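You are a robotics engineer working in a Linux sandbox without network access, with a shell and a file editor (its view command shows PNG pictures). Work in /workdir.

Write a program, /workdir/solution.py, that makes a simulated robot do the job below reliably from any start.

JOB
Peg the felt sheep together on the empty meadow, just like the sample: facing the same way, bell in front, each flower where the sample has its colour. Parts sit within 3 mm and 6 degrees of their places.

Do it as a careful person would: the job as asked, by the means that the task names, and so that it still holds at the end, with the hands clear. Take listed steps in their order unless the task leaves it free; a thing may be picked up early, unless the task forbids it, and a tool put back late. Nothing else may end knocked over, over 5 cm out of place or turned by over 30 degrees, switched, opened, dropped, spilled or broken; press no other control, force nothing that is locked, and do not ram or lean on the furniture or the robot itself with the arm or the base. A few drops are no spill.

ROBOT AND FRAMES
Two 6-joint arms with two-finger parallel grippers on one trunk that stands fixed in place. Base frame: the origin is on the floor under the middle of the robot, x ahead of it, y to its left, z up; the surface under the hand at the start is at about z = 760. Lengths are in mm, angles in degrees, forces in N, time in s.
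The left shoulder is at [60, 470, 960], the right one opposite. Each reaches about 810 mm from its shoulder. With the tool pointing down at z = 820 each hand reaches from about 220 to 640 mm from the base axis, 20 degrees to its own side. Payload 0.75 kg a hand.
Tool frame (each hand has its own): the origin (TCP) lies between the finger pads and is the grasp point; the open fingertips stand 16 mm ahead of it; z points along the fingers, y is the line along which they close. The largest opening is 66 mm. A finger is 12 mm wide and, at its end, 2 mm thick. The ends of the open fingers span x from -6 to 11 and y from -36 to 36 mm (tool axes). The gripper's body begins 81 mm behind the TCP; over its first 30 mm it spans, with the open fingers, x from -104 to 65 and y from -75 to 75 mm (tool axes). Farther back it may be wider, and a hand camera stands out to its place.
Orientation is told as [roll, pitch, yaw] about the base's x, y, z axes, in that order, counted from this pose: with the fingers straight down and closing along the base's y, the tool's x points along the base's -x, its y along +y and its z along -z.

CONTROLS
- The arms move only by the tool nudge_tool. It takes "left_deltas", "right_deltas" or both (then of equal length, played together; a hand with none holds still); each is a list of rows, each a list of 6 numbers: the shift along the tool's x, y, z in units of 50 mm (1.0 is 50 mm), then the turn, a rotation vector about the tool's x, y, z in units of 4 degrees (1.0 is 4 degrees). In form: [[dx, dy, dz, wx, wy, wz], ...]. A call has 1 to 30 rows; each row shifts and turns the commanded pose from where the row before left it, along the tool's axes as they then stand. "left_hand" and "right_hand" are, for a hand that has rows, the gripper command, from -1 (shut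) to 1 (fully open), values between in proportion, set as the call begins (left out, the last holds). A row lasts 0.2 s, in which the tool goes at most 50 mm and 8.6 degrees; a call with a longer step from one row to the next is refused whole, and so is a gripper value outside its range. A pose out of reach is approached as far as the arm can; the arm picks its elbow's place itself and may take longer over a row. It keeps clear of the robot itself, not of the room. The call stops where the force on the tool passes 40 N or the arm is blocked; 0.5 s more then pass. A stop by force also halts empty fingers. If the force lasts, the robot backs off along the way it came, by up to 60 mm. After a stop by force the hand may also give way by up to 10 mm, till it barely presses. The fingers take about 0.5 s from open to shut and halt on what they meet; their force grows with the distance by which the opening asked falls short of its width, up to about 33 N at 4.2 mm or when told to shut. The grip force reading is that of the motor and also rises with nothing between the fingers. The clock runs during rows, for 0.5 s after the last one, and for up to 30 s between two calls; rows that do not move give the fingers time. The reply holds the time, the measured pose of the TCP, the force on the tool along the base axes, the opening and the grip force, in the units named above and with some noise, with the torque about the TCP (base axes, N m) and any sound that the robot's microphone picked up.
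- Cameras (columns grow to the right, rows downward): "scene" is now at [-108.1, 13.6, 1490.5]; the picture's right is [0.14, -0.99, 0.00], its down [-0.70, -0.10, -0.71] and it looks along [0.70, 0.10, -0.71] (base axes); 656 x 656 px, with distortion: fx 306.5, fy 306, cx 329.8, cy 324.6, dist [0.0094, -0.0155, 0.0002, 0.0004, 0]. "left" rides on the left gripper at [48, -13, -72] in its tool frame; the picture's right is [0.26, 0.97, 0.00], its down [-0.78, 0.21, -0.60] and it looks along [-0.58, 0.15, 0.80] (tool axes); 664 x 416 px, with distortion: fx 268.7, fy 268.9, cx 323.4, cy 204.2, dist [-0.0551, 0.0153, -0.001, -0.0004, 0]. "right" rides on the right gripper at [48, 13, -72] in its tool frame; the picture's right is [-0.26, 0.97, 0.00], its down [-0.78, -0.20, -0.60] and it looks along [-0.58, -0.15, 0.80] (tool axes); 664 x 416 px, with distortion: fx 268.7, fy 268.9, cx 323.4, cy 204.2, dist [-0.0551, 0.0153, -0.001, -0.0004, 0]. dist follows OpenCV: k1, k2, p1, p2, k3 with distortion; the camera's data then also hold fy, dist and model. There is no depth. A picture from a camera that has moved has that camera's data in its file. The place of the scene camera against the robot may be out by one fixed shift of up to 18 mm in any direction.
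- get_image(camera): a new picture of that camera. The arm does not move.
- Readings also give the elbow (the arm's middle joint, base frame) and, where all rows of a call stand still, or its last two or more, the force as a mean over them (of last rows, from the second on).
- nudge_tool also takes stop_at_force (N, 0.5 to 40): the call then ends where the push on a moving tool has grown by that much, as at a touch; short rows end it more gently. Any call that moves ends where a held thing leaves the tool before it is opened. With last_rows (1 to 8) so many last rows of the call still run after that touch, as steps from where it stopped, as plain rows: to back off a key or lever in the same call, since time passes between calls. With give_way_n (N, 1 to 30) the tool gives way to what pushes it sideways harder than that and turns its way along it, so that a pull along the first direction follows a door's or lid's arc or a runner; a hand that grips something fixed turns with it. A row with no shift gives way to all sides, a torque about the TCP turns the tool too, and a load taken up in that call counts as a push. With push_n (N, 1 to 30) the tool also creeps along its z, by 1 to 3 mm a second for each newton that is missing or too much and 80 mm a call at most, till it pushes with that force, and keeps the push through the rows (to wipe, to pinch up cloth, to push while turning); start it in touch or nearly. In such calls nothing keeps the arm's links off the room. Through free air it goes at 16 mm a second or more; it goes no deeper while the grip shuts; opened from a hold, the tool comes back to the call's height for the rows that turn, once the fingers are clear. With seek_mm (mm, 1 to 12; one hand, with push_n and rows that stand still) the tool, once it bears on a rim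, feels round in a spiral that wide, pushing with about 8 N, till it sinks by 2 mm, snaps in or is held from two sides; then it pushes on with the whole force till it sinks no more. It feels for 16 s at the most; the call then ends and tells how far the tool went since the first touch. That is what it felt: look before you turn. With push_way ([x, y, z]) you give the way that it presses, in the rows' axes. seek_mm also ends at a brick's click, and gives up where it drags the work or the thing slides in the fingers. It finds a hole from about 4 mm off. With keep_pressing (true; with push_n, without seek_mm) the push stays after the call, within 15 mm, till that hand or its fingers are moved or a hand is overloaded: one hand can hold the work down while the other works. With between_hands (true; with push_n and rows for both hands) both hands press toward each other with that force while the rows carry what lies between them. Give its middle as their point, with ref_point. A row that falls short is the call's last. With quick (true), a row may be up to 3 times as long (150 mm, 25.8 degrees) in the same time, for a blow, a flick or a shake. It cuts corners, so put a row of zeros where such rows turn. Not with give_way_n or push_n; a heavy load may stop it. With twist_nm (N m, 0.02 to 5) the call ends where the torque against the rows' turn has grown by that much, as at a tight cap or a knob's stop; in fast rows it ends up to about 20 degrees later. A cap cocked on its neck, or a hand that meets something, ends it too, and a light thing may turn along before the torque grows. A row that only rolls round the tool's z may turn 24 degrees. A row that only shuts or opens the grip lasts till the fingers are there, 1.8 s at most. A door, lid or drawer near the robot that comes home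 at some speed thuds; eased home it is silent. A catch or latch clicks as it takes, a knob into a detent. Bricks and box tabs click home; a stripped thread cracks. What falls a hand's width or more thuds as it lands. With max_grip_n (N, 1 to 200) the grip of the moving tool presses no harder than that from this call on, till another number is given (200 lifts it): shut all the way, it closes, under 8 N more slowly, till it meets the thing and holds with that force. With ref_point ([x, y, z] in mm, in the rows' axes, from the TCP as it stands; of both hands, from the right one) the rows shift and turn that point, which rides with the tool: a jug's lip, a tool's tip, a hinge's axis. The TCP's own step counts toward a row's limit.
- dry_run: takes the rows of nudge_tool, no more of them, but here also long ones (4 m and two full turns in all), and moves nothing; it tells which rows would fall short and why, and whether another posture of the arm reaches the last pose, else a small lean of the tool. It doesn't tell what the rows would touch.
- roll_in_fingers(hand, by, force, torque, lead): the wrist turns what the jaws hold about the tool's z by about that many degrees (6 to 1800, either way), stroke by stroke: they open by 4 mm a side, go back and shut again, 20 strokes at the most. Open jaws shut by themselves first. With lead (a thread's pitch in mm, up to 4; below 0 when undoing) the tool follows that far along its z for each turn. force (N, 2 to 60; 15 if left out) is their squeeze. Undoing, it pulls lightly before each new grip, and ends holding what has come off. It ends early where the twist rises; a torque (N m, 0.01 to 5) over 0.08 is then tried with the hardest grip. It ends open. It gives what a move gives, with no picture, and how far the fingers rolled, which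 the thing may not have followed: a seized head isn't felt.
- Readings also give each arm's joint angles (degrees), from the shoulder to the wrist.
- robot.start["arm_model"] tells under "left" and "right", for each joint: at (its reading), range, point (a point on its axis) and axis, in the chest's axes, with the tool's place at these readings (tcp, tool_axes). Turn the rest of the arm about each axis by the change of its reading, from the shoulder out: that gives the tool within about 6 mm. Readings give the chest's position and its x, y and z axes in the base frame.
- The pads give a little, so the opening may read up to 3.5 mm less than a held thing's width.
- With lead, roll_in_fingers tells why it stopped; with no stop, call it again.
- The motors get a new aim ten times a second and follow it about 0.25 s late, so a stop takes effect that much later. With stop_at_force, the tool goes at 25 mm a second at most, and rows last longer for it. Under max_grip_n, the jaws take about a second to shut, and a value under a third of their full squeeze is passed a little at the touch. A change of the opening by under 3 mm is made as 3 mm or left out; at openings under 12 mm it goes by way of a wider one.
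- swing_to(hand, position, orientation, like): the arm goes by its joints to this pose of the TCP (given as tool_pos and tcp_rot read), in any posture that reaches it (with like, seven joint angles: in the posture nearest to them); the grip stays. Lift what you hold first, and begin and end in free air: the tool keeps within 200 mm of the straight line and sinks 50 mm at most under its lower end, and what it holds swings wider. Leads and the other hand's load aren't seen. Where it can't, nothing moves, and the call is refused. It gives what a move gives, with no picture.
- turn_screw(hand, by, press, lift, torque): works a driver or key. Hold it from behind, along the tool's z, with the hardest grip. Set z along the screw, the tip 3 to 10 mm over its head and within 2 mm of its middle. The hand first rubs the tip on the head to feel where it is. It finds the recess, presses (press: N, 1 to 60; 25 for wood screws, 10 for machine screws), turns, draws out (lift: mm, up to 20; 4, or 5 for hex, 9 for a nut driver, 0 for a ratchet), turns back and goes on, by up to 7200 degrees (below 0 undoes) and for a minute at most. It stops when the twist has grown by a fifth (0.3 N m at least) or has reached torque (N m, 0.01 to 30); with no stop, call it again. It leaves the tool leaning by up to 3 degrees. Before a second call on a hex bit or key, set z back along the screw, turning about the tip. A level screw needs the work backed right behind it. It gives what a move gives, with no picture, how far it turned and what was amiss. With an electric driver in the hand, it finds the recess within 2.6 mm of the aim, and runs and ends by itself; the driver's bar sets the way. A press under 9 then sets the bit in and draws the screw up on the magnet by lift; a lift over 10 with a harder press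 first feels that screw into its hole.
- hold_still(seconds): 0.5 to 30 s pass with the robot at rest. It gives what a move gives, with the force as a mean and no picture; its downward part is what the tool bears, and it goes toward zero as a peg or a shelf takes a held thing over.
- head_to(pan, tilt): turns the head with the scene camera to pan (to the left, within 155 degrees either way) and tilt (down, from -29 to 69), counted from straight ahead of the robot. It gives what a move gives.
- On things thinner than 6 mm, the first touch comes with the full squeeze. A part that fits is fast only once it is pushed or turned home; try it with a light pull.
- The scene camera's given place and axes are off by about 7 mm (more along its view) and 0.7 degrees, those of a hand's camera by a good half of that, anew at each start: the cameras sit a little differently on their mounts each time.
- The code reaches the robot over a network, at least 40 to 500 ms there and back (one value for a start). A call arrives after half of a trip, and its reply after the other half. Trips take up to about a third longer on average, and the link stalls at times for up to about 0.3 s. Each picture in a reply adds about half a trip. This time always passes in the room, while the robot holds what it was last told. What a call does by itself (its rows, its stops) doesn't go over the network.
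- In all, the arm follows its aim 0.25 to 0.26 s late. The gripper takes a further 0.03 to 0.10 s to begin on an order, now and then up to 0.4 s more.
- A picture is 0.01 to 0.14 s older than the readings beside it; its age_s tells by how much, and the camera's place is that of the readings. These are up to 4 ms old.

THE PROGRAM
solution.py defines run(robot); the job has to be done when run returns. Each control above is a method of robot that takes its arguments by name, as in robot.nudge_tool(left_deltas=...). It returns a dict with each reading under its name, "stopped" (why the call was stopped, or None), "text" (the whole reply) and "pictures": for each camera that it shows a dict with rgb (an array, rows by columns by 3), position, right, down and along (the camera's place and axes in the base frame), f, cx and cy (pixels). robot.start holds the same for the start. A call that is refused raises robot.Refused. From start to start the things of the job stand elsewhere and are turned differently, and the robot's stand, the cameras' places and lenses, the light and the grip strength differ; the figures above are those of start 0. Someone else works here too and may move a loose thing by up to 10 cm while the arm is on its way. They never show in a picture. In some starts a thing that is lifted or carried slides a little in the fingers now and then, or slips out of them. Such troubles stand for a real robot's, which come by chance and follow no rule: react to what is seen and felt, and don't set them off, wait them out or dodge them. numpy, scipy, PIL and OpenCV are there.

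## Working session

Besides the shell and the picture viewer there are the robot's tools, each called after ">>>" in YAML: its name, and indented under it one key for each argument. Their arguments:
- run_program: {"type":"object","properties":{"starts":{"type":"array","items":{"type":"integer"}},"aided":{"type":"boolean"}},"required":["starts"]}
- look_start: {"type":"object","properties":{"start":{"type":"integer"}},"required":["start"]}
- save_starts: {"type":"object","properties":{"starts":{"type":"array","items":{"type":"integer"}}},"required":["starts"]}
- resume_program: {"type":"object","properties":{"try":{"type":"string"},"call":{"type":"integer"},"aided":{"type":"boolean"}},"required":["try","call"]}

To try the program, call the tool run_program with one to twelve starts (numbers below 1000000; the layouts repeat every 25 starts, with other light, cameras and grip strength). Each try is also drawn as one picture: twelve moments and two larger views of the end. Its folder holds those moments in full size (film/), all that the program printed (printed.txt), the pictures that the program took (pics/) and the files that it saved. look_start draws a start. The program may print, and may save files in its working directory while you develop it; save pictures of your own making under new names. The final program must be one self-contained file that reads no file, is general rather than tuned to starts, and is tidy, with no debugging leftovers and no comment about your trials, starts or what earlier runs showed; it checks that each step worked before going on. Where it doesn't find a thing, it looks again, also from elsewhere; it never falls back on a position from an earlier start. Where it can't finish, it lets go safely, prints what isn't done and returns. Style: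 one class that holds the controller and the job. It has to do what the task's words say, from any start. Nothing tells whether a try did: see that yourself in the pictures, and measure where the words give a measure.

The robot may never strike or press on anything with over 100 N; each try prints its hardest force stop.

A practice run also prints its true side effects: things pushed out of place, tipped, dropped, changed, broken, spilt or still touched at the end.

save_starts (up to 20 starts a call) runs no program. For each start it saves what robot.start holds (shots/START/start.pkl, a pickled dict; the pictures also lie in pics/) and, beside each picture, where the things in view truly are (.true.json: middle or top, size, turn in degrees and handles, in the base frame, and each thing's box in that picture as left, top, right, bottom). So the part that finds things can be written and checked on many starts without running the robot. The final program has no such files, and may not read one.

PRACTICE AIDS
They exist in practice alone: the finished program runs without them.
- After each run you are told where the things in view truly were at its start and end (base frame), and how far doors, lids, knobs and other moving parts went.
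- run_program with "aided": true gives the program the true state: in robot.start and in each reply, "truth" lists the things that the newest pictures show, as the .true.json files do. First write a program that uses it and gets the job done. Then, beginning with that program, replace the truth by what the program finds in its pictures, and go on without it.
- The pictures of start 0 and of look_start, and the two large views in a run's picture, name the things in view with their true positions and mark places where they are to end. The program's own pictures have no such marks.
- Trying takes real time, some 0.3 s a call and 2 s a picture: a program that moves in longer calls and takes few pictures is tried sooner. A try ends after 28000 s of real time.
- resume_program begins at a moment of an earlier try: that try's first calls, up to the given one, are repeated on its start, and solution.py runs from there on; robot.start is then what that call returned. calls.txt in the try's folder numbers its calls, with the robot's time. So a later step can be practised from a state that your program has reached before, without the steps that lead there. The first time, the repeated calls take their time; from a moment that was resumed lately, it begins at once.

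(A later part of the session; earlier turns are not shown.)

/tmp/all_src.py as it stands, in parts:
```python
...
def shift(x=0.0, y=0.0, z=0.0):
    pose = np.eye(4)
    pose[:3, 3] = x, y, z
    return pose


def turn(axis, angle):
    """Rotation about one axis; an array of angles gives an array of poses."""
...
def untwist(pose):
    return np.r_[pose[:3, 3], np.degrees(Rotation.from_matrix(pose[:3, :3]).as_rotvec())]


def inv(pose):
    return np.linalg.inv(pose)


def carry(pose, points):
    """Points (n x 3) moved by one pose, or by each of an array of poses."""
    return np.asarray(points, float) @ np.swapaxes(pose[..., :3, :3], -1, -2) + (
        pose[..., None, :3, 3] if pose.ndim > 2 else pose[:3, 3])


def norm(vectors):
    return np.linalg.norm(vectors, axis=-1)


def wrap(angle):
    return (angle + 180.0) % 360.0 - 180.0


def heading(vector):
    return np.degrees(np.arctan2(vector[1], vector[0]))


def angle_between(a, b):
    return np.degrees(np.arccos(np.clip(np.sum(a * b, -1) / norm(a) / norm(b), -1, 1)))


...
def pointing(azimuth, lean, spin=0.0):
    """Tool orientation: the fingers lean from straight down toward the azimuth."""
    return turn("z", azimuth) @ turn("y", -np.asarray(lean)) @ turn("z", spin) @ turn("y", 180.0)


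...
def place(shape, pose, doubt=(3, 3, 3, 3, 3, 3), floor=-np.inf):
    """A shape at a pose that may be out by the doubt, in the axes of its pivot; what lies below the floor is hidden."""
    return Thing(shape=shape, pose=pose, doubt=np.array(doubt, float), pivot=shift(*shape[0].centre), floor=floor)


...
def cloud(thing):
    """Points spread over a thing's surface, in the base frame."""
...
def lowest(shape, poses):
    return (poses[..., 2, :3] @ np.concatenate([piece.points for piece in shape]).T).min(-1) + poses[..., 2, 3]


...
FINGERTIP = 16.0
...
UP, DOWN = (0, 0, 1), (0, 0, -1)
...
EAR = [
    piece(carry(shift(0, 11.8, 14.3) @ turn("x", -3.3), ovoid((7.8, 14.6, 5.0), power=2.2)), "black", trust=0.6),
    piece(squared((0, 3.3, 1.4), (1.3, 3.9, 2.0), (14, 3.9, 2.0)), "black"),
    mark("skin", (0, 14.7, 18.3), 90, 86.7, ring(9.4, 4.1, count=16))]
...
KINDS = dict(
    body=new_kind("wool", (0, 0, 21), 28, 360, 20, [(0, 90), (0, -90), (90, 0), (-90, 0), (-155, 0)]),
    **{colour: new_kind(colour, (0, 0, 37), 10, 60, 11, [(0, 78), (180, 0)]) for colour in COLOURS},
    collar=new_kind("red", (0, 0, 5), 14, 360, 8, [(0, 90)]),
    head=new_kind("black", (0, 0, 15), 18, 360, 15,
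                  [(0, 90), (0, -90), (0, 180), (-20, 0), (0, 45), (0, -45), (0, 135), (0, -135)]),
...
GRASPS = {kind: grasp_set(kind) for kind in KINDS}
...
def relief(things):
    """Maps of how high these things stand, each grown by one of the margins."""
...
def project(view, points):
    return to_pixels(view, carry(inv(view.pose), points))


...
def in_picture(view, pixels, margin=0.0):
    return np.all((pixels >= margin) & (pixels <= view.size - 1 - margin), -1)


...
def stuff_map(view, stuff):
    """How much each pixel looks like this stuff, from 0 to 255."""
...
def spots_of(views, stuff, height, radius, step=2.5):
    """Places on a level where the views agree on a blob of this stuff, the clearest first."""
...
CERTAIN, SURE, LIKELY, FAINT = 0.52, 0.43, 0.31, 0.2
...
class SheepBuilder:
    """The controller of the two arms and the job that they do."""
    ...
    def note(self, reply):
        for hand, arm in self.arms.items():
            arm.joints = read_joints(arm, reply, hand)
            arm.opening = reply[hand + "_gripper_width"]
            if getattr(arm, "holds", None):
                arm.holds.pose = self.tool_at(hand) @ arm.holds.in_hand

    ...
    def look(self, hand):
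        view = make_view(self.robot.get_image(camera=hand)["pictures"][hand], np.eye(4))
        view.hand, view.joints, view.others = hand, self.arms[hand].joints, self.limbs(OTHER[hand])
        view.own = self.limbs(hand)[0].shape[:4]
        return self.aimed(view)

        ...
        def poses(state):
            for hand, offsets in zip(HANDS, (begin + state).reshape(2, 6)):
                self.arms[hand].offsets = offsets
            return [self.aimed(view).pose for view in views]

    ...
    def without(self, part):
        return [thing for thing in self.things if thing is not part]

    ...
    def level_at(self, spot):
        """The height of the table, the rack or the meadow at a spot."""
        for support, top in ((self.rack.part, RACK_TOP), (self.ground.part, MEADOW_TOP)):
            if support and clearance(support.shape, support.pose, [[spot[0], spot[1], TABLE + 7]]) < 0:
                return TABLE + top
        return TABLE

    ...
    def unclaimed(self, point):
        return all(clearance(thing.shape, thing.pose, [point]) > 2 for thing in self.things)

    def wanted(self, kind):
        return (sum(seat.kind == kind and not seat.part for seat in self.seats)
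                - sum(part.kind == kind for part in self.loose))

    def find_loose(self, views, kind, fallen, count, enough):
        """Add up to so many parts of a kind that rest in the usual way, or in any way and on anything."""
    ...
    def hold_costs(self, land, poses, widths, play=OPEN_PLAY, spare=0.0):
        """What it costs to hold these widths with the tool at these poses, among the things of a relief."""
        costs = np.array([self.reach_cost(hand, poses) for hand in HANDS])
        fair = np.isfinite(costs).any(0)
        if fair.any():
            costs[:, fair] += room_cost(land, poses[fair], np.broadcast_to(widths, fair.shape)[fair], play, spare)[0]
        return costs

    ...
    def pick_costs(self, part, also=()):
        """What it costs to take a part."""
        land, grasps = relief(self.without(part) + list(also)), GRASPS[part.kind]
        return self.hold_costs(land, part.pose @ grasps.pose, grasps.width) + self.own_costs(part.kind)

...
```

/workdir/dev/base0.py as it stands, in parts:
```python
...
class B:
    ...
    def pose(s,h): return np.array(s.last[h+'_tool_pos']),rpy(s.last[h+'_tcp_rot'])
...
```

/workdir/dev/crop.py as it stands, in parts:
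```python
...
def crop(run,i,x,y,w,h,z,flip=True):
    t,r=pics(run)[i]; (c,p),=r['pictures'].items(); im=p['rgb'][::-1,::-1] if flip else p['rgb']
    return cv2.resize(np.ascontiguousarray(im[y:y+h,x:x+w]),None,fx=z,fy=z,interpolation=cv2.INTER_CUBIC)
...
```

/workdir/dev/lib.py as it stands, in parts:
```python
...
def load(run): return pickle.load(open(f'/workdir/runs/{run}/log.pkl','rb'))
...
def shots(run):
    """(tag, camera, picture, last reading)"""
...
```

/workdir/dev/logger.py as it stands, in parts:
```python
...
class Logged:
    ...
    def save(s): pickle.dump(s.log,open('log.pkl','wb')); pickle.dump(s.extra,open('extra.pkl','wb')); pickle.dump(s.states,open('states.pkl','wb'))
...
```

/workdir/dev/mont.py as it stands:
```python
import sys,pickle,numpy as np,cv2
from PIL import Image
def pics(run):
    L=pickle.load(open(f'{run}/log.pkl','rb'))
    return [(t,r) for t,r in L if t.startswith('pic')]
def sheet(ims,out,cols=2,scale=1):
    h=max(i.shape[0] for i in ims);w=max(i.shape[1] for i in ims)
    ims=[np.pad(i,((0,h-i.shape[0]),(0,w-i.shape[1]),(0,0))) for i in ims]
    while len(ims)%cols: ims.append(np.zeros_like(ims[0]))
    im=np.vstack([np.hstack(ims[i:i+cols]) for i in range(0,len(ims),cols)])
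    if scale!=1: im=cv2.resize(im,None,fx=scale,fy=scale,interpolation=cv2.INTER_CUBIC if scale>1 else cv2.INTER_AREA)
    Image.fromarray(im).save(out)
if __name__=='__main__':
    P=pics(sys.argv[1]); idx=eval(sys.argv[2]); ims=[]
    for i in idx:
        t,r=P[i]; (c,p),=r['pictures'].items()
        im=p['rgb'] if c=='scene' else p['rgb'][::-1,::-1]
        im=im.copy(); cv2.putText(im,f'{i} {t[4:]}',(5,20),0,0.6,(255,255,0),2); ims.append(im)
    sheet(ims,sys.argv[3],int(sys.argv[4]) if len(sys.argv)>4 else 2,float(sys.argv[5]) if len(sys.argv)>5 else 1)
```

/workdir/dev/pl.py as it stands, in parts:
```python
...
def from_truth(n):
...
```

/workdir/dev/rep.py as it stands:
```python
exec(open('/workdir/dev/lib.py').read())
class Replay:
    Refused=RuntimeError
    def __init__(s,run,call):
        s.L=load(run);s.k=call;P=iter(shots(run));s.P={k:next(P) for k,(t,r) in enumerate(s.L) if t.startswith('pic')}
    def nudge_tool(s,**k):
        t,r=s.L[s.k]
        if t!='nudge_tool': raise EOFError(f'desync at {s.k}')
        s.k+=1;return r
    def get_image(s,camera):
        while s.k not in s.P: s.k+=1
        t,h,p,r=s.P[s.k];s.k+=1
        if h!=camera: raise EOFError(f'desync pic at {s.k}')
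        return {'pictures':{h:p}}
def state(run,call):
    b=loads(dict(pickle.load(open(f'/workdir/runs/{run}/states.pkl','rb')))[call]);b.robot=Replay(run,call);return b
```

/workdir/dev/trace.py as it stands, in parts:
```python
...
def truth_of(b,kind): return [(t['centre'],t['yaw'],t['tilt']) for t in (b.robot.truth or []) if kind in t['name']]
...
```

```bash
cd /workdir && cat dev/st3.py; python3 dev/st3.py 023 | head -60; python3 dev/st3.py 022 | head -30; ls runs | tail -50 | tr '\n' ' '
```

```text
exec(open('dev/lib.py').read())
import re
for f in sorted(glob.glob(f'/workdir/runs/{sys.argv[1]}*/notes.txt')):
    run=f.split('/')[-2];L=open(f).read().split('\n')
    E=[e for e in pickle.load(open(f'/workdir/runs/{run}/extra.pkl','rb')) if e[0]=='hold ear'];k=0;kind=''
    for i,l in enumerate(L):
        if ' pick ' in l: kind=l.split()[3];p=l
        if ' grip ' in l: g=l.split('grip')[1].split('F')[0];e=L[i-1].split('dz')[0].strip()
        if l.startswith('  hold') and kind=='ear':
            tag,vs,things,_,pt=E[k];k+=1;tool=vs[0]['fingers'][0]['pose'];ih=inv(tool)@things[0]['pose']
            nxt=next((x.strip()[:60] for x in L[i:] if 'TROUBLE' in x or 'DONE' in x or 'SEAT' in x),'')
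            print(run[4:],' '.join(p.split()[4:9]),e,g,l[7:],'mid',carry(ih,[0,11.8,14.3]).round(1),'|',nxt)
start11 left lean 60/40 w 22.4 edge [0.3 0.2 0.3]  11.8 9.9  [ -2.5  -0.2  -0.4   0.  -32.8   0. ] 11.7 mid [-4.7 -0.7 12.5] | TROUBLE the ear part has nowhere to go
start11 left lean 60/40 w 22.4 edge [0.3 0.2 0.3]  11.8 9.9  [-0.6  0.  -0.   0.2 -2.3  1. ] 11.7 mid [-5.2 -0.7 12.2] | TROUBLE the ear part has nowhere to go
start12 right lean 20/20 w 16.5 edge [-0.6 -0.3  1.1]  14.2 6.0  [-0.6  0.1  0.1  3.1 -2.3  3.7] 14.2 mid [-3.2  0.3 13.1] | TROUBLE the ear part slipped out of the fingers
start12 left lean 70/43 w 15.6 edge [0.5 0.5 0. ]  10.3 7.6  [ 1.9 -0.2  2.8  2.  13.1 -2.4] 10.2 mid [ 2.4 -0.2 17.4] | TROUBLE the ear part has nowhere to go
start12 left lean 70/43 w 15.6 edge [0.5 0.5 0. ]  10.3 7.6  [ 0.6  0.1  0.7 -0.2  5.2 -1.3] 10.2 mid [ 3.3 -0.1 18. ] | TROUBLE the ear part has nowhere to go
start14 left lean 30/12 w 15.6 edge [-0.3 -0.2 -0.5]  14.8 7.9  [-0.2 -0.5  0.3 -2.   1.8  0.2] 14.8 mid [-2.1 -0.4 13.5] | DONE ear [2.4 7.6] m 0.86
start14 right lean 45/17 w 16.5 edge [-0.7 -1.2 -0.4]  15.5 8.7  [ 1.   0.4  0.7 -1.7 -1.4  0.1] 15.5 mid [-1.6 -0.  11.8] | [t2606 c975] SEAT ear 13 try 2
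start14 left lean 0/32 w 15.6 edge [ 0.3 -0.5 -0.5]  14.8 7.5  [-0.   0.1  1.2 -0.1 -1.8  0.1] 14.8 mid [ 2.6  0.  13.1] | DONE ear [2.  6.3] m 0.86
start18 left lean 40/14 w 15.6 edge [ 1.  -0.8  0.3]  15.2 7.0  [-1.  -0.1  0.6  0.  -1.  -0.1] 15.2 mid [-0.4 -0.2 12.4] | DONE ear [3.9 5.3] m 0.98
start20 right lean 19/50 w 19.7 edge [ 0.  -0.  -0.2]  12.5 7.8  [-0.2 -0.2 -0.2  0.8 15.8 -4.7] 12.5 mid [ 2.   0.2 11. ] | TROUBLE the ear part is not seen where it should be
start20 left lean 65/36 w 15.6 edge [ 1.  -0.1  0.2]  14.8 7.4  [-0.6 -0.2  0.1  2.5 -1.6  5.5] 14.8 mid [-0.4 -0.2 15. ] | [t1260 c566] SEAT ear 12 try 3
start22 right lean 50/21 w 16.5 edge [ 0.3 -0.1 -0.7]  15.4 7.8  [-0.3 -0.1  0.  -0.4 -0.6  0.4] 15.4 mid [-1.6  0.4 13.8] | DONE ear [2.2 5.2] m 0.86
start22 left lean 39/50 w 18.7 edge [ 0.7 -0.1  0.4]  7.9 20.4  [ 0.4 -0.5  0.5 -1.7 11.1 -2.9] 7.9 mid [ 3.1 -1.  12.5] | TROUBLE the ear part is not seen where it should be
start22 right lean 50/25 w 29.0 edge [ 0.5  0.1 -0.7]  28.9 6.7  [-0.4  0.   0.4  2.2 -1.2 -0.9] 28.9 mid [-2.9  0.  12.6] | DONE ear [1.3 3.4] m 0.84
start22 left lean 20/17 w 16.5 edge [-0.4  0.1  0.7]  15.0 8.2  [ 1.9  0.2 -1.  -3.8  1.  -6.7] 15.0 mid [ 2.8 -0.1 13.5] | DONE ear [1.4 3.3] m 0.75
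start22 right lean 40/41 w 15.6 edge [-0.1  0.4  0.6]  14.8 6.2  [-0.5  0.2  0.3 -0.5  0.1  0.3] 14.8 mid [ 4.7  0.1 11.9] | DONE ear [1.6 8.8] m 0.86
start4 left lean 45/23 w 15.6 edge [ 0.4 -1.1 -0.3]  14.9 6.4  [-0.1 -0.4  0.5 -6.7  0.1  1.3] 14.9 mid [-1.3 -0.2 14.1] | DONE ear [2.7 9.4] m 0.82
start4 left lean 0/30 w 15.6 edge [-0.4 -0.4 -0.5]  15.0 6.3  [-1.  -0.2  0.3 -2.3  0.4 -1.5] 15.0 mid [-3.5 -0.2 12.4] | DONE ear [0.9 2.2] m 0.77
start4 left lean 50/52 w 16.5 edge [ 0.3 -0.2 -0.4]  15.6 6.7  [-0.6  0.2  1.1  1.4  1.7 -1.2] 15.6 mid [-4.2 -0.3 12.5] | DONE ear [3.5 2.4] m 0.94
start6 left lean 55/30 w 15.6 edge [-0.  -0.2  0.5]  14.6 8.4  [ 0. -0.  0. -0.  0. -0.] 14.6 mid [ 1.4  0.  15.4] | TROUBLE the ear part is not seen where it should be
start6 left lean 55/30 w 15.6 edge [-0.  -0.2  0.5]  14.6 8.4  [ 0.  0.  0.  0. -0. -0.] 12.7 mid [ 2.7 -0.5 16.6] | TROUBLE the ear part is not where it was put
start6 left lean 60/33 w 15.6 edge [ 0.4  0.2 -3.6]  14.6 7.1  [ 0. -0. -0. -0. -0. -0.] 14.6 mid [-0.   0.  11.9] | DONE ear [2.7 8.3] m 0.82
start6 left lean 50/22 w 29.0 edge [ 1.  -0.7  0.8]  27.6 7.7  [ -2.2  -0.1  -0.4  10.  -10.4 -11.8] 27.6 mid [-4.4 -0.1 13.2] | [t1605 c744] SEAT ear 13 try 2
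start6 left lean 40/33 w 29.0 edge [ 0.7 -0.5  0.5]  28.5 5.0  [ 0.5 -0.2 -0.7  9.1  1.8  6.5] 28.5 mid [ 2.1 -0.2 12.3] | DONE ear [1.2 3.2] m 0.68
start6 left lean 0/3 w 15.6 edge [ 0.  -0.  -0.9]  14.9 8.1  [ 0. -0.  0.  0. -0.  0.] 14.9 mid [-4.8 -0.  12.2] | DONE ear [1.5 2.2] m 0.56
start6 left lean 0/1 w 15.6 edge [-0.2  1.1  0. ]  14.9 5.3  [-0. -0.  0.  0. -0.  0.] 14.9 mid [-3.6  0.  13.1] | DONE ear [1.2 3.2] m 0.59
start6 left lean 0/3 w 15.6 edge [-0.8  0.9 -0.1]  14.9 7.9  [ 0.  0. -0.  0.  0.  0.] 14.9 mid [ 1.3  0.  13. ] | DONE ear [1.5 0.7] m 0.68
013_start2 013_start3 013_start4 013_start5 013_start6 013_start7 013_start8 013_start9 014_start0 014_start2 014_start5 014_start6 015_start0 015_start2 015_start5 015_start6 016_start2 016_start5 017_start0 017_start11 017_start2 017_start4 017_start5 017_start6 018_start0 018_start5 019_start0 019_start11 019_start2 019_start4 019_start5 019_start6 020_start0 021_start0 022_start0 023_start11 023_start12 023_start14 023_start18 023_start2 023_start20 023_start21 023_start22 023_start4 023_start5 023_start6 023_start9 024_start4 025_start4 025_start5 
```

```bash
cd /workdir && cat > /tmp/t2.py <<'EOF'
import sys
sys.argv=sys.argv[:1]
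__name__='x'
exec(open('/workdir/dev/pl.py').read())
for n in range(25):
    b=from_truth(n);b.seats=sum(b.stages,[])
    for p in [p for p in b.loose if p.kind=='ear']:
        mid=carry(p.pose,[0,11.8,14.3]);yaw=heading(p.pose[:2,1])
        land=relief([t for t in b.without(p) if getattr(t,'kind','') in ('','ear') or 0])
        rows=[(a,l,rise) for a in range(0,360,5) for l in range(0,66,5) for rise in (0,2)]
        T=np.array([shift(*mid)@pointing(yaw+a,l)@shift(-rise,0,3.5-FINGERTIP)@turn('z',s) for a,l,rise in rows for s in (0,180)]);A=np.repeat([r[0] for r in rows],2);L=np.repeat([r[1] for r in rows],2)
        W=np.ptp(carry(p.pose,EAR[0].points)@T[:,:3,1].T,axis=0)
        c=b.hold_costs(land,T,W).min(0)
        mis=np.abs(wrap(2*A)/2)
        print(n,p.pose[:2,3].round(),'now',b.pick_costs(p).min().round(1),'| by misalignment',{m:round(float(c[mis==m].min()),1) for m in (0,10,15,20,30,45,60,80,90)})
EOF
python3 /tmp/t2.py
```

```text
0 [519. 181.] now 0.2 | by misalignment {0: 0.0, 10: 0.0, 15: 0.0, 20: 0.0, 30: 0.0, 45: 0.0, 60: 0.0, 80: 0.0, 90: 0.0}
0 [577. 201.] now 0.5 | by misalignment {0: 0.1, 10: 0.1, 15: 0.1, 20: 0.1, 30: 0.1, 45: 0.2, 60: 0.3, 80: 1.3, 90: 6.6}
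1 [567. 197.] now 0.0 | by misalignment {0: 0.4, 10: 0.2, 15: 0.2, 20: 0.1, 30: 0.1, 45: 0.0, 60: 0.0, 80: 0.0, 90: 0.0}
1 [ 574. -181.] now 1.0 | by misalignment {0: 0.2, 10: 0.2, 15: 0.2, 20: 0.2, 30: 0.2, 45: 0.2, 60: 0.5, 80: 5.8, 90: inf}
2 [367. -84.] now 0.0 | by misalignment {0: 0.0, 10: 0.0, 15: 0.0, 20: 0.0, 30: 0.0, 45: 0.0, 60: 0.0, 80: 0.0, 90: 0.0}
2 [297. -54.] now 0.0 | by misalignment {0: 0.0, 10: 0.0, 15: 0.0, 20: 0.0, 30: 0.0, 45: 0.0, 60: 0.0, 80: 0.0, 90: 0.0}
3 [461. -81.] now 1.4 | by misalignment {0: 0.1, 10: 0.1, 15: 0.0, 20: 0.0, 30: 0.0, 45: 0.0, 60: 0.0, 80: 0.0, 90: 0.0}
3 [502.  29.] now 1.1 | by misalignment {0: 0.5, 10: 0.6, 15: 0.6, 20: 0.6, 30: 0.4, 45: 0.3, 60: 0.2, 80: 0.2, 90: 0.3}
4 [504. 191.] now 0.0 | by misalignment {0: 0.0, 10: 0.0, 15: 0.0, 20: 0.0, 30: 0.0, 45: 0.0, 60: 0.0, 80: 0.0, 90: 0.0}
4 [604.  71.] now 0.8 | by misalignment {0: 1.0, 10: 0.7, 15: 0.6, 20: 0.5, 30: 0.5, 45: 0.5, 60: 0.5, 80: 0.7, 90: 1.1}
5 [429.  96.] now 0.0 | by misalignment {0: 0.0, 10: 0.0, 15: 0.0, 20: 0.0, 30: 0.0, 45: 0.0, 60: 0.0, 80: 0.0, 90: 0.0}
5 [327. 144.] now 0.0 | by misalignment {0: 0.0, 10: 0.0, 15: 0.0, 20: 0.0, 30: 0.0, 45: 0.0, 60: 0.0, 80: 0.0, 90: 0.0}
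6 [414. 136.] now 0.0 | by misalignment {0: 0.0, 10: 0.0, 15: 0.0, 20: 0.0, 30: 0.0, 45: 0.0, 60: 0.0, 80: 0.0, 90: 0.0}
6 [620. 128.] now 1.2 | by misalignment {0: 0.6, 10: 0.6, 15: 0.6, 20: 0.6, 30: 0.6, 45: 0.8, 60: 3.3, 80: inf, 90: inf}
7 [391. 158.] now 0.0 | by misalignment {0: 0.0, 10: 0.0, 15: 0.0, 20: 0.0, 30: 0.0, 45: 0.0, 60: 0.0, 80: 0.0, 90: 0.0}
7 [ 265. -211.] now 0.4 | by misalignment {0: 0.0, 10: 0.0, 15: 0.0, 20: 0.0, 30: 0.0, 45: 0.0, 60: 0.0, 80: 0.0, 90: 0.0}
8 [556. 220.] now 1.2 | by misalignment {0: 0.1, 10: 0.1, 15: 0.1, 20: 0.0, 30: 0.0, 45: 0.0, 60: 0.0, 80: 0.0, 90: 0.0}
8 [610.  73.] now 1.1 | by misalignment {0: 0.5, 10: 0.5, 15: 0.5, 20: 0.5, 30: 0.5, 45: 0.5, 60: 0.7, 80: inf, 90: inf}
9 [642. 250.] now 0.6 | by misalignment {0: 0.3, 10: 0.3, 15: 0.3, 20: 0.3, 30: 0.3, 45: 0.4, 60: 0.9, 80: inf, 90: inf}
9 [738. 178.] now inf | by misalignment {0: inf, 10: inf, 15: inf, 20: inf, 30: inf, 45: inf, 60: inf, 80: 3.0, 90: 4.0}
10 [297. -47.] now 0.0 | by misalignment {0: 0.0, 10: 0.0, 15: 0.0, 20: 0.0, 30: 0.0, 45: 0.0, 60: 0.0, 80: 0.0, 90: 0.0}
10 [562. 229.] now 0.6 | by misalignment {0: 0.1, 10: 0.0, 15: 0.0, 20: 0.0, 30: 0.0, 45: 0.0, 60: 0.0, 80: 0.0, 90: 0.0}
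11 [587. -82.] now inf | by misalignment {0: inf, 10: inf, 15: 3.0, 20: 1.5, 30: 0.8, 45: 0.5, 60: 0.5, 80: 0.5, 90: 0.5}
11 [664. 172.] now 1.1 | by misalignment {0: 0.8, 10: 0.8, 15: 0.8, 20: 0.8, 30: 0.8, 45: 1.4, 60: inf, 80: inf, 90: inf}
12 [507. -36.] now 0.7 | by misalignment {0: 0.2, 10: 0.2, 15: 0.2, 20: 0.2, 30: 0.3, 45: 0.4, 60: 0.4, 80: 0.6, 90: 0.6}
12 [692. 174.] now inf | by misalignment {0: inf, 10: inf, 15: inf, 20: inf, 30: inf, 45: inf, 60: 1.4, 80: 1.0, 90: 1.0}
13 [609. 192.] now 0.7 | by misalignment {0: 0.3, 10: 0.3, 15: 0.3, 20: 0.3, 30: 0.3, 45: 0.3, 60: 0.5, 80: inf, 90: inf}
13 [552. 161.] now 0.1 | by misalignment {0: 0.3, 10: 0.2, 15: 0.1, 20: 0.1, 30: 0.1, 45: 0.1, 60: 0.1, 80: 0.1, 90: 0.1}
14 [285. 150.] now 0.0 | by misalignment {0: 0.0, 10: 0.0, 15: 0.0, 20: 0.0, 30: 0.0, 45: 0.0, 60: 0.0, 80: 0.0, 90: 0.0}
14 [409. -50.] now 0.2 | by misalignment {0: 0.0, 10: 0.0, 15: 0.0, 20: 0.0, 30: 0.0, 45: 0.0, 60: 0.0, 80: 0.0, 90: 0.0}
15 [326. -93.] now 0.0 | by misalignment {0: 0.0, 10: 0.0, 15: 0.0, 20: 0.0, 30: 0.0, 45: 0.0, 60: 0.0, 80: 0.0, 90: 0.0}
15 [593. -24.] now 3.1 | by misalignment {0: inf, 10: inf, 15: inf, 20: 2.7, 30: 1.5, 45: 1.3, 60: 1.0, 80: 3.5, 90: inf}
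16 [596. 140.] now 0.7 | by misalignment {0: 0.6, 10: 0.4, 15: 0.4, 20: 0.3, 30: 0.3, 45: 0.3, 60: 0.3, 80: 0.5, 90: 0.7}
16 [420. 116.] now 0.0 | by misalignment {0: 0.0, 10: 0.0, 15: 0.0, 20: 0.0, 30: 0.0, 45: 0.0, 60: 0.0, 80: 0.0, 90: 0.0}
17 [343. 128.] now 0.0 | by misalignment {0: 0.0, 10: 0.0, 15: 0.0, 20: 0.0, 30: 0.0, 45: 0.0, 60: 0.0, 80: 0.0, 90: 0.0}
17 [ 240. -197.] now 0.2 | by misalignment {0: 0.0, 10: 0.0, 15: 0.0, 20: 0.0, 30: 0.2, 45: 0.8, 60: 2.1, 80: inf, 90: inf}
18 [388.  46.] now 0.1 | by misalignment {0: 0.0, 10: 0.0, 15: 0.0, 20: 0.0, 30: 0.0, 45: 0.0, 60: 0.0, 80: 0.0, 90: 0.0}
18 [271.  74.] now inf | by misalignment {0: inf, 10: inf, 15: inf, 20: inf, 30: inf, 45: inf, 60: inf, 80: inf, 90: inf}
19 [570. 166.] now 0.3 | by misalignment {0: 0.0, 10: 0.0, 15: 0.0, 20: 0.0, 30: 0.0, 45: 0.0, 60: 0.1, 80: 0.2, 90: 0.4}
19 [620. 214.] now inf | by misalignment {0: inf, 10: 3.9, 15: 1.4, 20: 0.9, 30: 0.5, 45: 0.3, 60: 0.2, 80: 0.2, 90: 0.2}
20 [445.  59.] now 0.6 | by misalignment {0: 0.0, 10: 0.0, 15: 0.0, 20: 0.0, 30: 0.0, 45: 0.0, 60: 0.0, 80: 0.0, 90: 0.0}
20 [578. 116.] now 1.4 | by misalignment {0: 0.8, 10: 0.5, 15: 0.4, 20: 0.4, 30: 0.3, 45: 0.3, 60: 0.3, 80: 0.4, 90: 0.5}
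21 [566. 181.] now 1.1 | by misalignment {0: 0.4, 10: 0.2, 15: 0.2, 20: 0.1, 30: 0.1, 45: 0.1, 60: 0.1, 80: 0.1, 90: 0.1}
21 [500. 115.] now 0.0 | by misalignment {0: 0.2, 10: 0.1, 15: 0.1, 20: 0.1, 30: 0.0, 45: 0.0, 60: 0.0, 80: 0.0, 90: 0.0}
22 [330. -51.] now 0.0 | by misalignment {0: 0.0, 10: 0.0, 15: 0.0, 20: 0.0, 30: 0.0, 45: 0.0, 60: 0.0, 80: 0.0, 90: 0.0}
22 [456. 152.] now 0.0 | by misalignment {0: 0.0, 10: 0.0, 15: 0.0, 20: 0.0, 30: 0.0, 45: 0.0, 60: 0.0, 80: 0.0, 90: 0.0}
23 [643.  84.] now inf | by misalignment {0: inf, 10: inf, 15: inf, 20: inf, 30: inf, 45: inf, 60: 1.7, 80: 1.1, 90: 1.0}
23 [585.  99.] now inf | by misalignment {0: inf, 10: inf, 15: inf, 20: inf, 30: 2.9, 45: 0.7, 60: 0.4, 80: 0.4, 90: 0.4}
24 [411. 119.] now 0.0 | by misalignment {0: 0.0, 10: 0.0, 15: 0.0, 20: 0.0, 30: 0.0, 45: 0.0, 60: 0.0, 80: 0.0, 90: 0.0}
24 [ 416. -195.] now 0.0 | by misalignment {0: 0.0, 10: 0.0, 15: 0.0, 20: 0.0, 30: 0.0, 45: 0.0, 60: 0.0, 80: 0.0, 90: 0.0}
```

```bash
cd /workdir && cat > /tmp/t3.py <<'EOF'
import sys
sys.argv=sys.argv[:1]
__name__='x'
exec(open('/workdir/dev/pl.py').read())
b=from_truth(18)
print(untwist(b.rack.part.pose).round())
for t in truth_of(18): print(t['name'],t['centre'],t['yaw'],t.get('tilt'),t['foot_top_z'])
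EOF
python3 /tmp/t3.py; grep -n "ear" runs/023_start18/notes.txt | head -20; python3 -c "
from PIL import Image
im=Image.open('shots/18/pics/000_scene.png').crop((180,250,500,560)).resize((1100,1066),Image.LANCZOS);im.save('v_a.png')"
```

```text
[322.  48. 760.   0.   0. -90.]
green meadow base [492.0, 45.0, 770.0] -101.0 0 [760.0, 780.0]
black sheep leg [302.0, 49.0, 792.0] -90.0 0 [764.0, 820.0]
black sheep leg [342.0, 49.0, 792.0] -90.0 0 [764.0, 820.0]
black sheep leg [302.0, 11.0, 792.0] -90.0 0 [764.0, 820.0]
black sheep leg [342.0, 11.0, 792.0] -90.0 0 [764.0, 820.0]
yellow felt flower [302.0, -111.0, 785.0] -90.0 0 [764.0, 807.0]
pink felt flower [302.0, -69.0, 785.0] -90.0 0 [764.0, 807.0]
blue felt flower [342.0, -111.0, 785.0] -90.0 0 [764.0, 807.0]
orange felt flower [342.0, -69.0, 785.0] -90.0 0 [764.0, 807.0]
woolly sheep body [449.0, -135.0, 796.0] -90.0 0 [760.0, 832.0]
red bell collar [534.0, -116.0, 764.0] 15.0 0 [760.0, 769.0]
black sheep head [455.0, 246.0, 777.0] 61.0 0 [760.0, 794.0]
black sheep ear [390.0, 31.0, 764.0] -167.0 31 [746.0, 781.0]
black sheep ear [283.0, 84.0, 773.0] -45.0 24 [758.0, 788.0]
cream wool tuft [645.0, -131.0, 774.0] 91.0 0 [760.0, 789.0]
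cream wool tuft [389.0, -128.0, 774.0] -119.0 0 [760.0, 789.0]
1:[t169 c50] STOCK ............... [('leg', 0.43), ('leg', 0.48), ('leg', 0.34), ('ear', 0.46), ('leg', 0.34)] missing []
234:[t1095 c529] SEAT ear 12 try 1
235:[t1095 c529]  pick ear left lean 40/14 w 15.6 cost 1.6  [379.  45. 763.]
245:   RUB ear (2.5, 4.0) calls 1 [-0.5  0.7 -5.1] F [-0.3, 1.1, -0.3] sag [-0.  -1.1 -0.9 -0.2  0.4  0.1]
250:  DONE ear [3.9 5.3] m 0.98
251:TROUBLE the ear part does not sit well
252:the ear part does not sit well; looking again
254:[t1243 c588] STOCK #############.. [('ear', 0.43)] missing []
255:[t1243 c588] SEAT ear 13 try 1
257:[t1243 c588]  pick ear left lean 110/15 w 29.0 cost 11.3 rest [677. 397. 770.]
264:TROUBLE the fingers missed the ear part
265:the fingers missed the ear part; looking again
268:[t1373 c628] SEAT ear 13 try 2
270:TROUBLE no ear part is in reach
271:no ear part is in reach; looking again
274:[t1466 c650] SEAT ear 13 try 3
276:TROUBLE no ear part is in reach
277:no ear part is in reach; looking again
280:[t1558 c672] SEAT ear 13 try 4
282:TROUBLE no ear part is in reach
```

View /workdir/v_a.png

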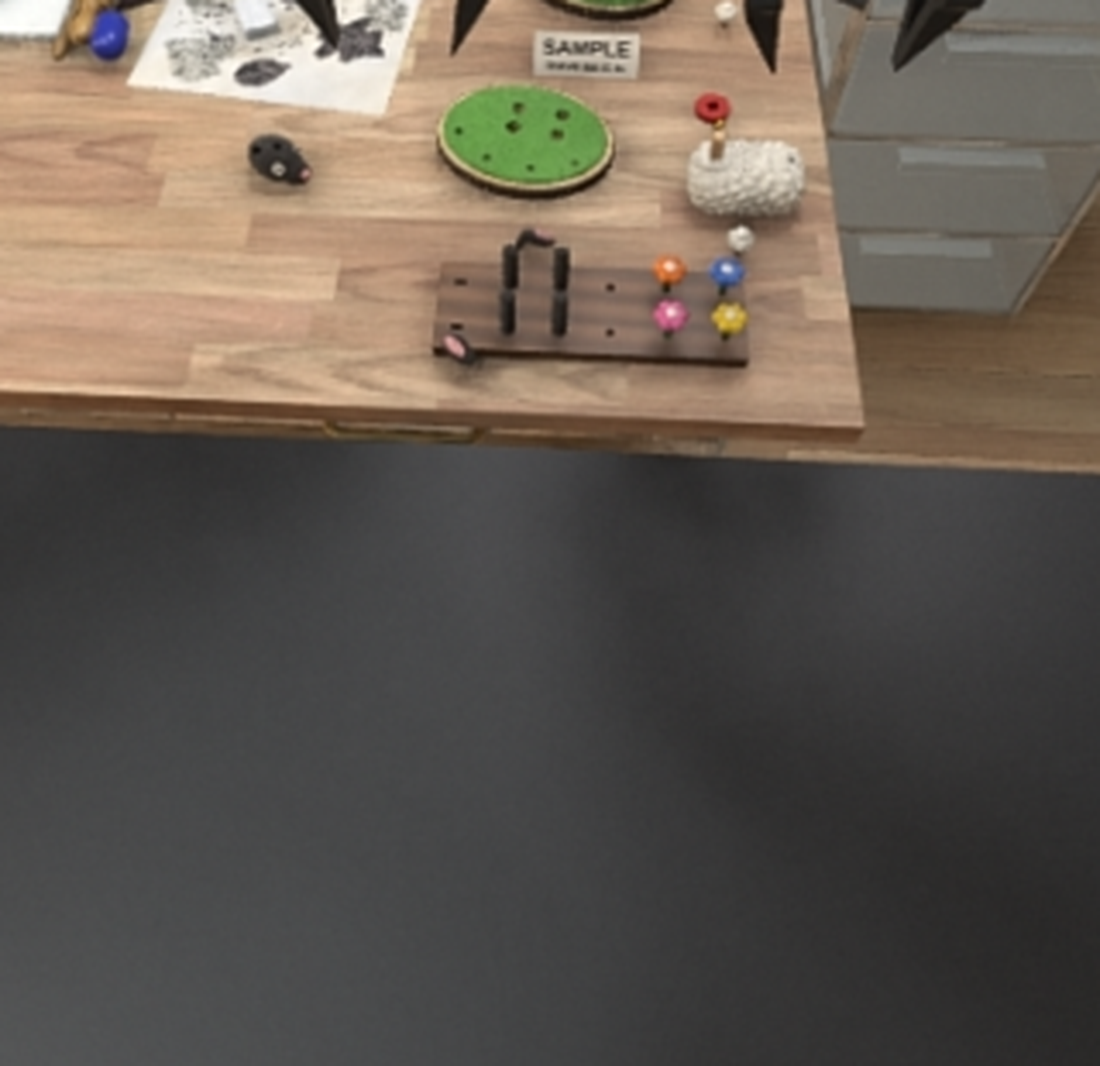

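```bash
cd /workdir && cat >> dev/rep.py <<'EOF'
def views_of(b,run,a,z):
    """views of the pictures taken between two calls"""
    L=load(run);P=iter(shots(run));out=[];keep=b.robot
    for k,(t,r) in enumerate(L):
        if t.startswith('pic'):
            tag,h,p,last=next(P)
            if a<=k<z and h!='scene':
                b.note(last);b.robot=Record(get_image=lambda camera:{'pictures':{h:p}});out.append(b.look(h))
    b.robot=keep;return out
def calls(run): return [c for c,_ in pickle.load(open(f'/workdir/runs/{run}/states.pkl','rb'))]
EOF
cat > /tmp/t4.py <<'EOF'
exec(open('/workdir/dev/rep.py').read())
run='023_start18';c=calls(run)[0];b=state(run,c);V=views_of(b,run,0,c);print(len(V))
for p in b.loose: print(p.kind,p.pose[:3,3].round(),round(p.rating,2),p.upset)
b.loose=[p for p in b.loose if p.kind!='ear']
old=SheepBuilder.recognise_part
def rp(b,views,kind,poses,*a,**k):
    r=old(b,views,kind,poses,*a,**k)
    if r.rating: print('  ',len(poses),carry(poses[0],KINDS[kind].middle).round(),'->',carry(r.pose,KINDS[kind].middle).round(),'tilt',angle_between(r.pose[:3,2],np.array(UP)).round(),f'r {r.rating:.2f} m {r.match:.2f} n {r.count}')
    return r
SheepBuilder.recognise_part=rp
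print('usual');b.find_loose(V[:12],'ear',False,2,SURE)
print('fallen');b.find_loose(V[:12],'ear',True,b.wanted('ear'),SURE)
D=[]
for n in range(25):
    T=truth_of(n);m=[t for t in T if 'meadow' in t['name']][0]['centre']
    D.append([round(max(norm(np.subtract(t['centre'],m)[:2]) for t in T)),max(t['centre'][0] for t in T),min(t['centre'][1] for t in T),max(t['centre'][1] for t in T)])
    for t in T:
        if (t['tilt'] not in (0,) and 'ear' not in t['name']) or ('ear' in t['name'] and (t['tilt']!=31 or t['centre'][2]!=764)): print(n,t['name'],t['centre'],t['tilt'])
print(np.array(D).T)
EOF
python3 /tmp/t4.py
```

```text
18
body [ 443. -136.  761.] 0.56 False
yellow [ 296. -114.  765.] 0.67 False
pink [296. -71. 766.] 0.65 False
blue [ 336. -114.  765.] 0.78 False
orange [336. -71. 760.] 0.72 False
collar [ 533. -115.  760.] 0.79 False
head [448. 247. 760.] 0.57 False
leg [334.  48. 760.] 0.43 False
leg [335.  10. 760.] 0.48 False
leg [295.  10. 760.] 0.34 False
ear [379.  45. 763.] 0.58 False
tuft [ 384. -130.  760.] 0.55 False
tuft [ 641. -130.  760.] 0.51 False
ear [677. 397. 770.] 0.46 True
leg [294.  47. 764.] 0.34 False
usual
   36 [380.  38. 769.] -> [384.  31. 769.] tilt 31.0 r 0.58 m 0.83 n 210
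   36 [680. 408. 769.] -> [684. 411. 769.] tilt 31.0 r 0.32 m 0.53 n 100
   36 [158.  92. 769.] -> [160.  93. 769.] tilt 31.0 r 0.14 m 0.19 n 49
   36 [160. -48. 769.] -> [162. -46. 769.] tilt 31.0 r 0.16 m 0.26 n 39
   36 [700. 335. 769.] -> [705. 341. 769.] tilt 31.0 r 0.28 m 0.51 n 118
fallen
   90 [680. 408. 769.] -> [685. 412. 768.] tilt 95.0 r 0.46 m 0.74 n 103
   90 [158.  92. 769.] -> [153.  94. 768.] tilt 165.0 r 0.17 m 0.25 n 29
   90 [160. -48. 769.] -> [156. -47. 767.] tilt 72.0 r 0.18 m 0.28 n 29
   90 [278. -62. 783.] -> [281. -66. 781.] tilt 75.0 r 0.08 m 0.15 n 138
   90 [ 352. -100.  783.] -> [ 347. -102.  780.] tilt 175.0 r 0.10 m 0.19 n 164
   90 [305. -98. 783.] -> [302. -95. 782.] tilt 92.0 r 0.10 m 0.16 n 199
   90 [280. -30. 783.] -> [281. -31. 781.] tilt 75.0 r 0.08 m 0.12 n 127
18 black sheep ear [283.0, 84.0, 773.0] 24
[[ 255.  288.  279.  211.  223.  224.  245.  303.  259.  271.  272.  291.  297.  261.  338.  258.  272.  266.  246.  281.  266.  279.  261.  243.  243.]
 [ 606.  636.  577.  665.  601.  494.  666.  539.  671.  743.  595.  679.  685.  621.  516.  593.  611.  632.  645.  611.  579.  648.  574.  634.  554.]
 [-168. -194. -238. -233. -191. -226. -202. -241. -208. -169. -237. -212. -269. -215. -226. -321. -267. -228. -135. -307. -336. -312. -243. -220. -205.]
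 [ 193.  210.  112.  142.  190.  159.  184.  173.  206.  247.  214.  168.  160.  182.  135.   92.  143.  165.  246.  201.  101.  166.  167.  180.  118.]]
```

```bash
cd /workdir && cat > /tmp/t5.py <<'EOF'
exec(open('/workdir/dev/rep.py').read())
run='023_start18';c=calls(run)[0];b=state(run,c);V=views_of(b,run,0,c)
b.loose=[p for p in b.loose if p.kind!='ear']
pt=np.array([277,84,777.])
ims=[]
for v in V:
    px=project(v,[pt])[0]
    if in_picture(v,px,0):
        M=np.array([[5,0,150-5*px[0]],[0,5,150-5*px[1]]]);ims.append(cv2.warpAffine(np.clip(v.rgb,0,255).astype(np.uint8),M,(300,300),flags=cv2.INTER_CUBIC))
        ims.append(cv2.warpAffine(np.dstack([stuff_map(v,'black')]*3),M,(300,300)))
print(len(ims))
while len(ims)%4: ims.append(ims[0]*0)
Image.fromarray(np.vstack([np.hstack(ims[k:k+4]) for k in range(0,len(ims),4)])).save('v_a.png')
for h in (769,776,783):
    S=spots_of(V,'black',h,9);print(h,[(k,s[:2].tolist(),b.unclaimed(s),b.level_at(s)) for k,s in enumerate(S) if norm(s-pt)<25],len(S),sum(b.unclaimed(s) for s in S))
print(untwist(b.rack.part.pose))
EOF
python3 /tmp/t5.py
```

```text
20
769 [(7, [270.0, 72.5], True, 760.0)] 105 88
776 [(8, [270.0, 72.5], True, 760.0)] 95 80
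783 [(9, [270.0, 72.5], True, 760.0)] 100 90
[314.44  46.54 760.     0.     0.   -89.37]
```

View /workdir/v_a.png

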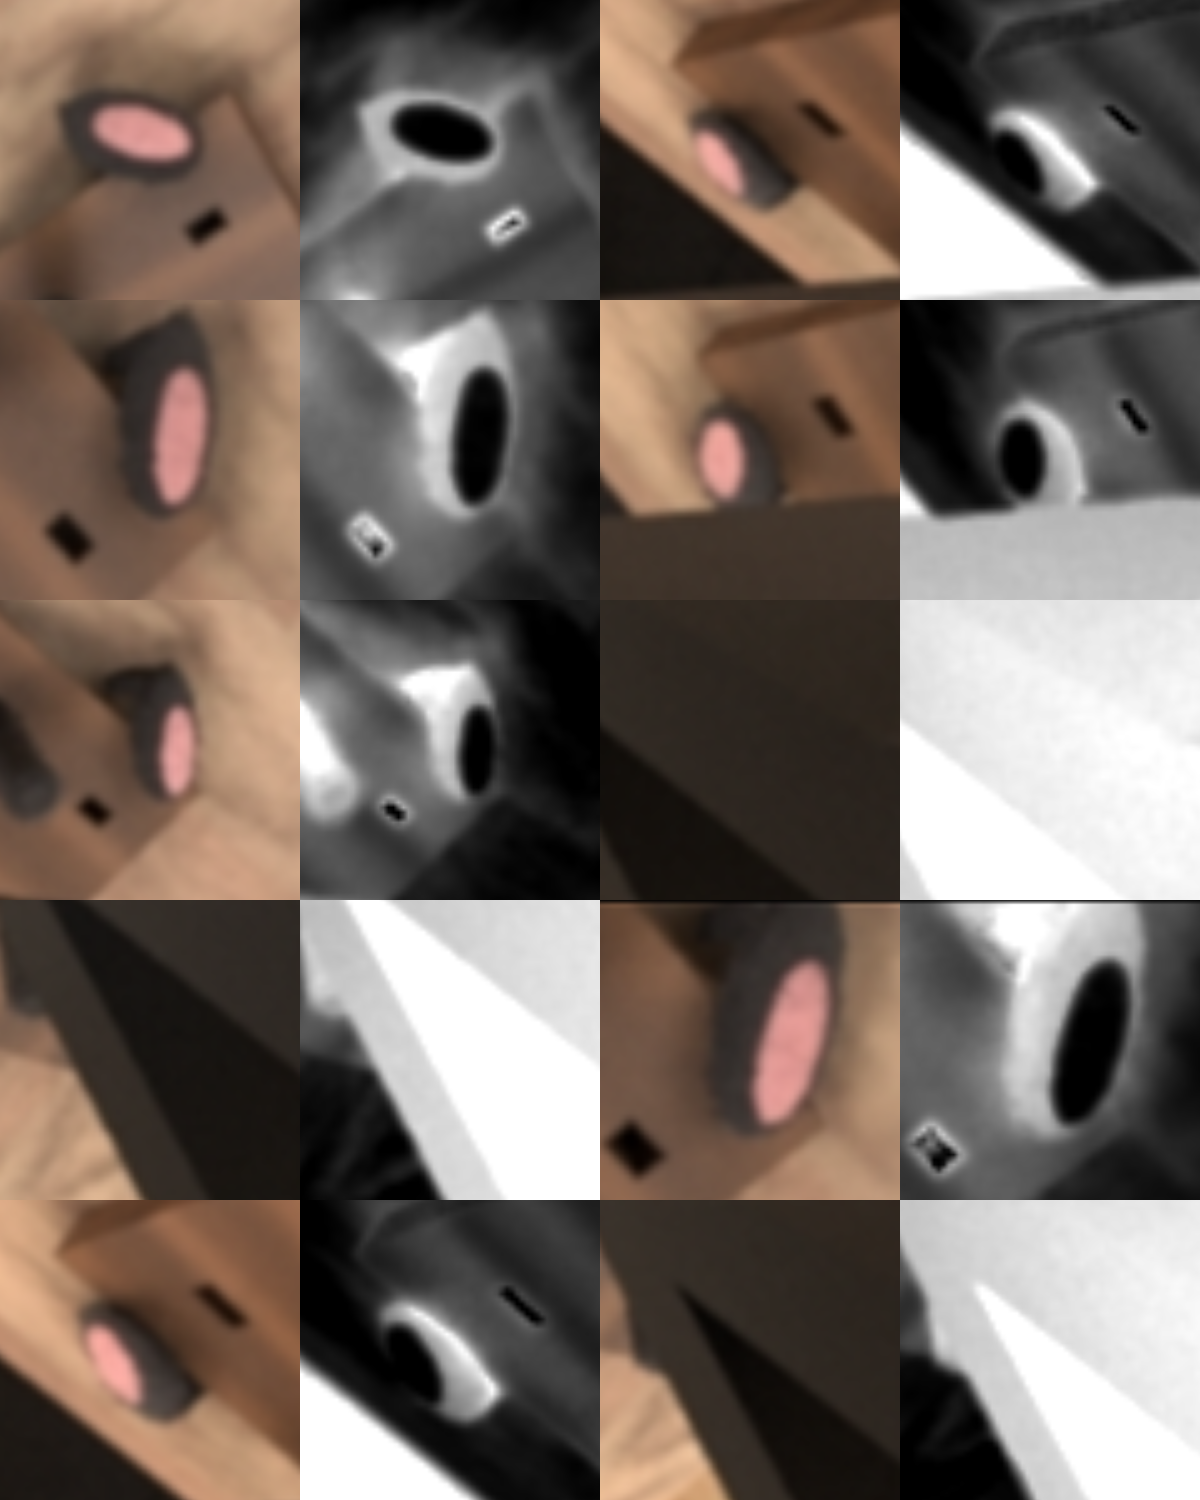

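```bash
cd /workdir && cat > /tmp/t6.py <<'EOF'
exec(open('/workdir/dev/lib.py').read())
P=turn('x',-28.4)@turn('y',12.6);P=shift(z=-lowest(EAR,P))@P
pts=cloud(place(EAR,P));pts=np.r_[pts,carry(P,np.concatenate([p.points for p in EAR[:2]]))]
print('lowest of pieces',[carry(P,p.points)[:,2].min().round(1) for p in EAR[:2]])
for a in range(-30,31,5):
    d=turn('z',a)[:3,1];s=pts@d;A,B=pts[s.argmin()],pts[s.argmax()]
    print(a,'w',np.ptp(s).round(1),A.round(1),B.round(1),'line off',angle_between(B-A,d).round(),'mid in ear',carry(inv(P),(A+B)/2).round(1))
for a in range(-30,31,10):
    d=turn('z',a)[:3,0];s=pts@d;A,B=pts[s.argmin()],pts[s.argmax()]
    print(a,'w',np.ptp(s).round(1),A.round(1),B.round(1),'line off',angle_between(B-A,d).round(),'mid in ear',carry(inv(P),(A+B)/2).round(1))
for h in (1,2,3,4,5,6): q=pts[pts[:,2]>h];print(h,q[:,1].min().round(1),q[:,1].max().round(1))
print({k:len(g.width) for k,g in GRASPS.items()})
EOF
python3 /tmp/t6.py
```

```text
lowest of pieces [np.float64(0.0), np.float64(1.2)]
-30 w 30.5 [-3.5 -0.8  5.3] [ 5.6 29.2  2.2] line off 14.0 mid in ear [-0.7 11.9  7.9]
-25 w 31.0 [-3.5 -0.8  5.3] [ 5.6 29.2  2.2] line off 10.0 mid in ear [-0.7 11.9  7.9]
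-20 w 31.3 [-3.2 -0.9  3.8] [ 5.6 29.2  2.2] line off 5.0 mid in ear [-0.4 12.2  7.3]
-15 w 31.5 [-3.2 -0.9  3.8] [ 4.1 29.7  3.5] line off 2.0 mid in ear [-1.3 12.1  7.8]
-10 w 31.4 [-3.2 -0.9  3.8] [ 4.1 29.7  3.5] line off 4.0 mid in ear [-1.3 12.1  7.8]
-5 w 31.3 [ 3.2 -1.6  2.5] [ 4.1 29.7  3.5] line off 4.0 mid in ear [ 2.  12.1  7.8]
0 w 31.5 [ 3.2 -1.6  2.5] [ 1.4 29.9  3.4] line off 4.0 mid in ear [ 0.7 12.3  7.5]
5 w 31.6 [ 4.1 -1.6  3.8] [ 1.4 29.9  3.4] line off 1.0 mid in ear [ 1.  12.   8.1]
10 w 31.5 [ 4.1 -1.6  3.8] [ 1.4 29.9  3.4] line off 5.0 mid in ear [ 1.  12.   8.1]
15 w 31.1 [ 4.1 -1.6  3.8] [ 1.4 29.9  3.4] line off 10.0 mid in ear [ 1.  12.   8.1]
20 w 30.5 [ 4.1 -1.6  3.8] [ 1.4 29.9  3.4] line off 15.0 mid in ear [ 1.  12.   8.1]
25 w 29.7 [ 4.1 -1.6  3.8] [ 1.4 29.9  3.4] line off 20.0 mid in ear [ 1.  12.   8.1]
30 w 28.7 [ 4.1 -1.6  3.8] [-1.3 28.5  4.2] line off 20.0 mid in ear [-0.3 11.1  7.9]
-30 w 19.9 [-3.4 25.4  6. ] [ 4.1 -1.6  3.8] line off 45.0 mid in ear [-1.3  9.3  7.7]
-20 w 17.9 [-3.4 25.4  6. ] [10.3 10.7 11.2] line off 31.0 mid in ear [ 0.3 13.  14.3]
-10 w 16.4 [-4.5 21.1  8.3] [10.8 13.8 10.2] line off 17.0 mid in ear [-0.  12.1 14.6]
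0 w 15.5 [-4.7 16.4 10.5] [10.8 13.8 10.2] line off 10.0 mid in ear [-0.1  9.5 14.4]
10 w 17.6 [-3.5 -0.8  5.3] [10.6 21.   6.3] line off 47.0 mid in ear [1.7 7.3 8.3]
20 w 20.8 [-3.5 -0.8  5.3] [ 9.7 23.7  6.1] line off 42.0 mid in ear [1.2 8.6 8.7]
30 w 24.0 [-3.5 -0.8  5.3] [ 8.1 27.1  3.7] line off 38.0 mid in ear [ 0.5 10.7  8.3]
1 -1.6 29.9
2 -1.6 29.9
3 -1.6 29.9
4 -1.4 29.2
5 -0.8 29.2
6 -0.3 28.0
{'body': 432, 'yellow': 1728, 'pink': 1728, 'blue': 1728, 'orange': 1728, 'collar': 2880, 'head': 1008, 'leg': 5184, 'ear': 3232, 'tuft': 3456}
```

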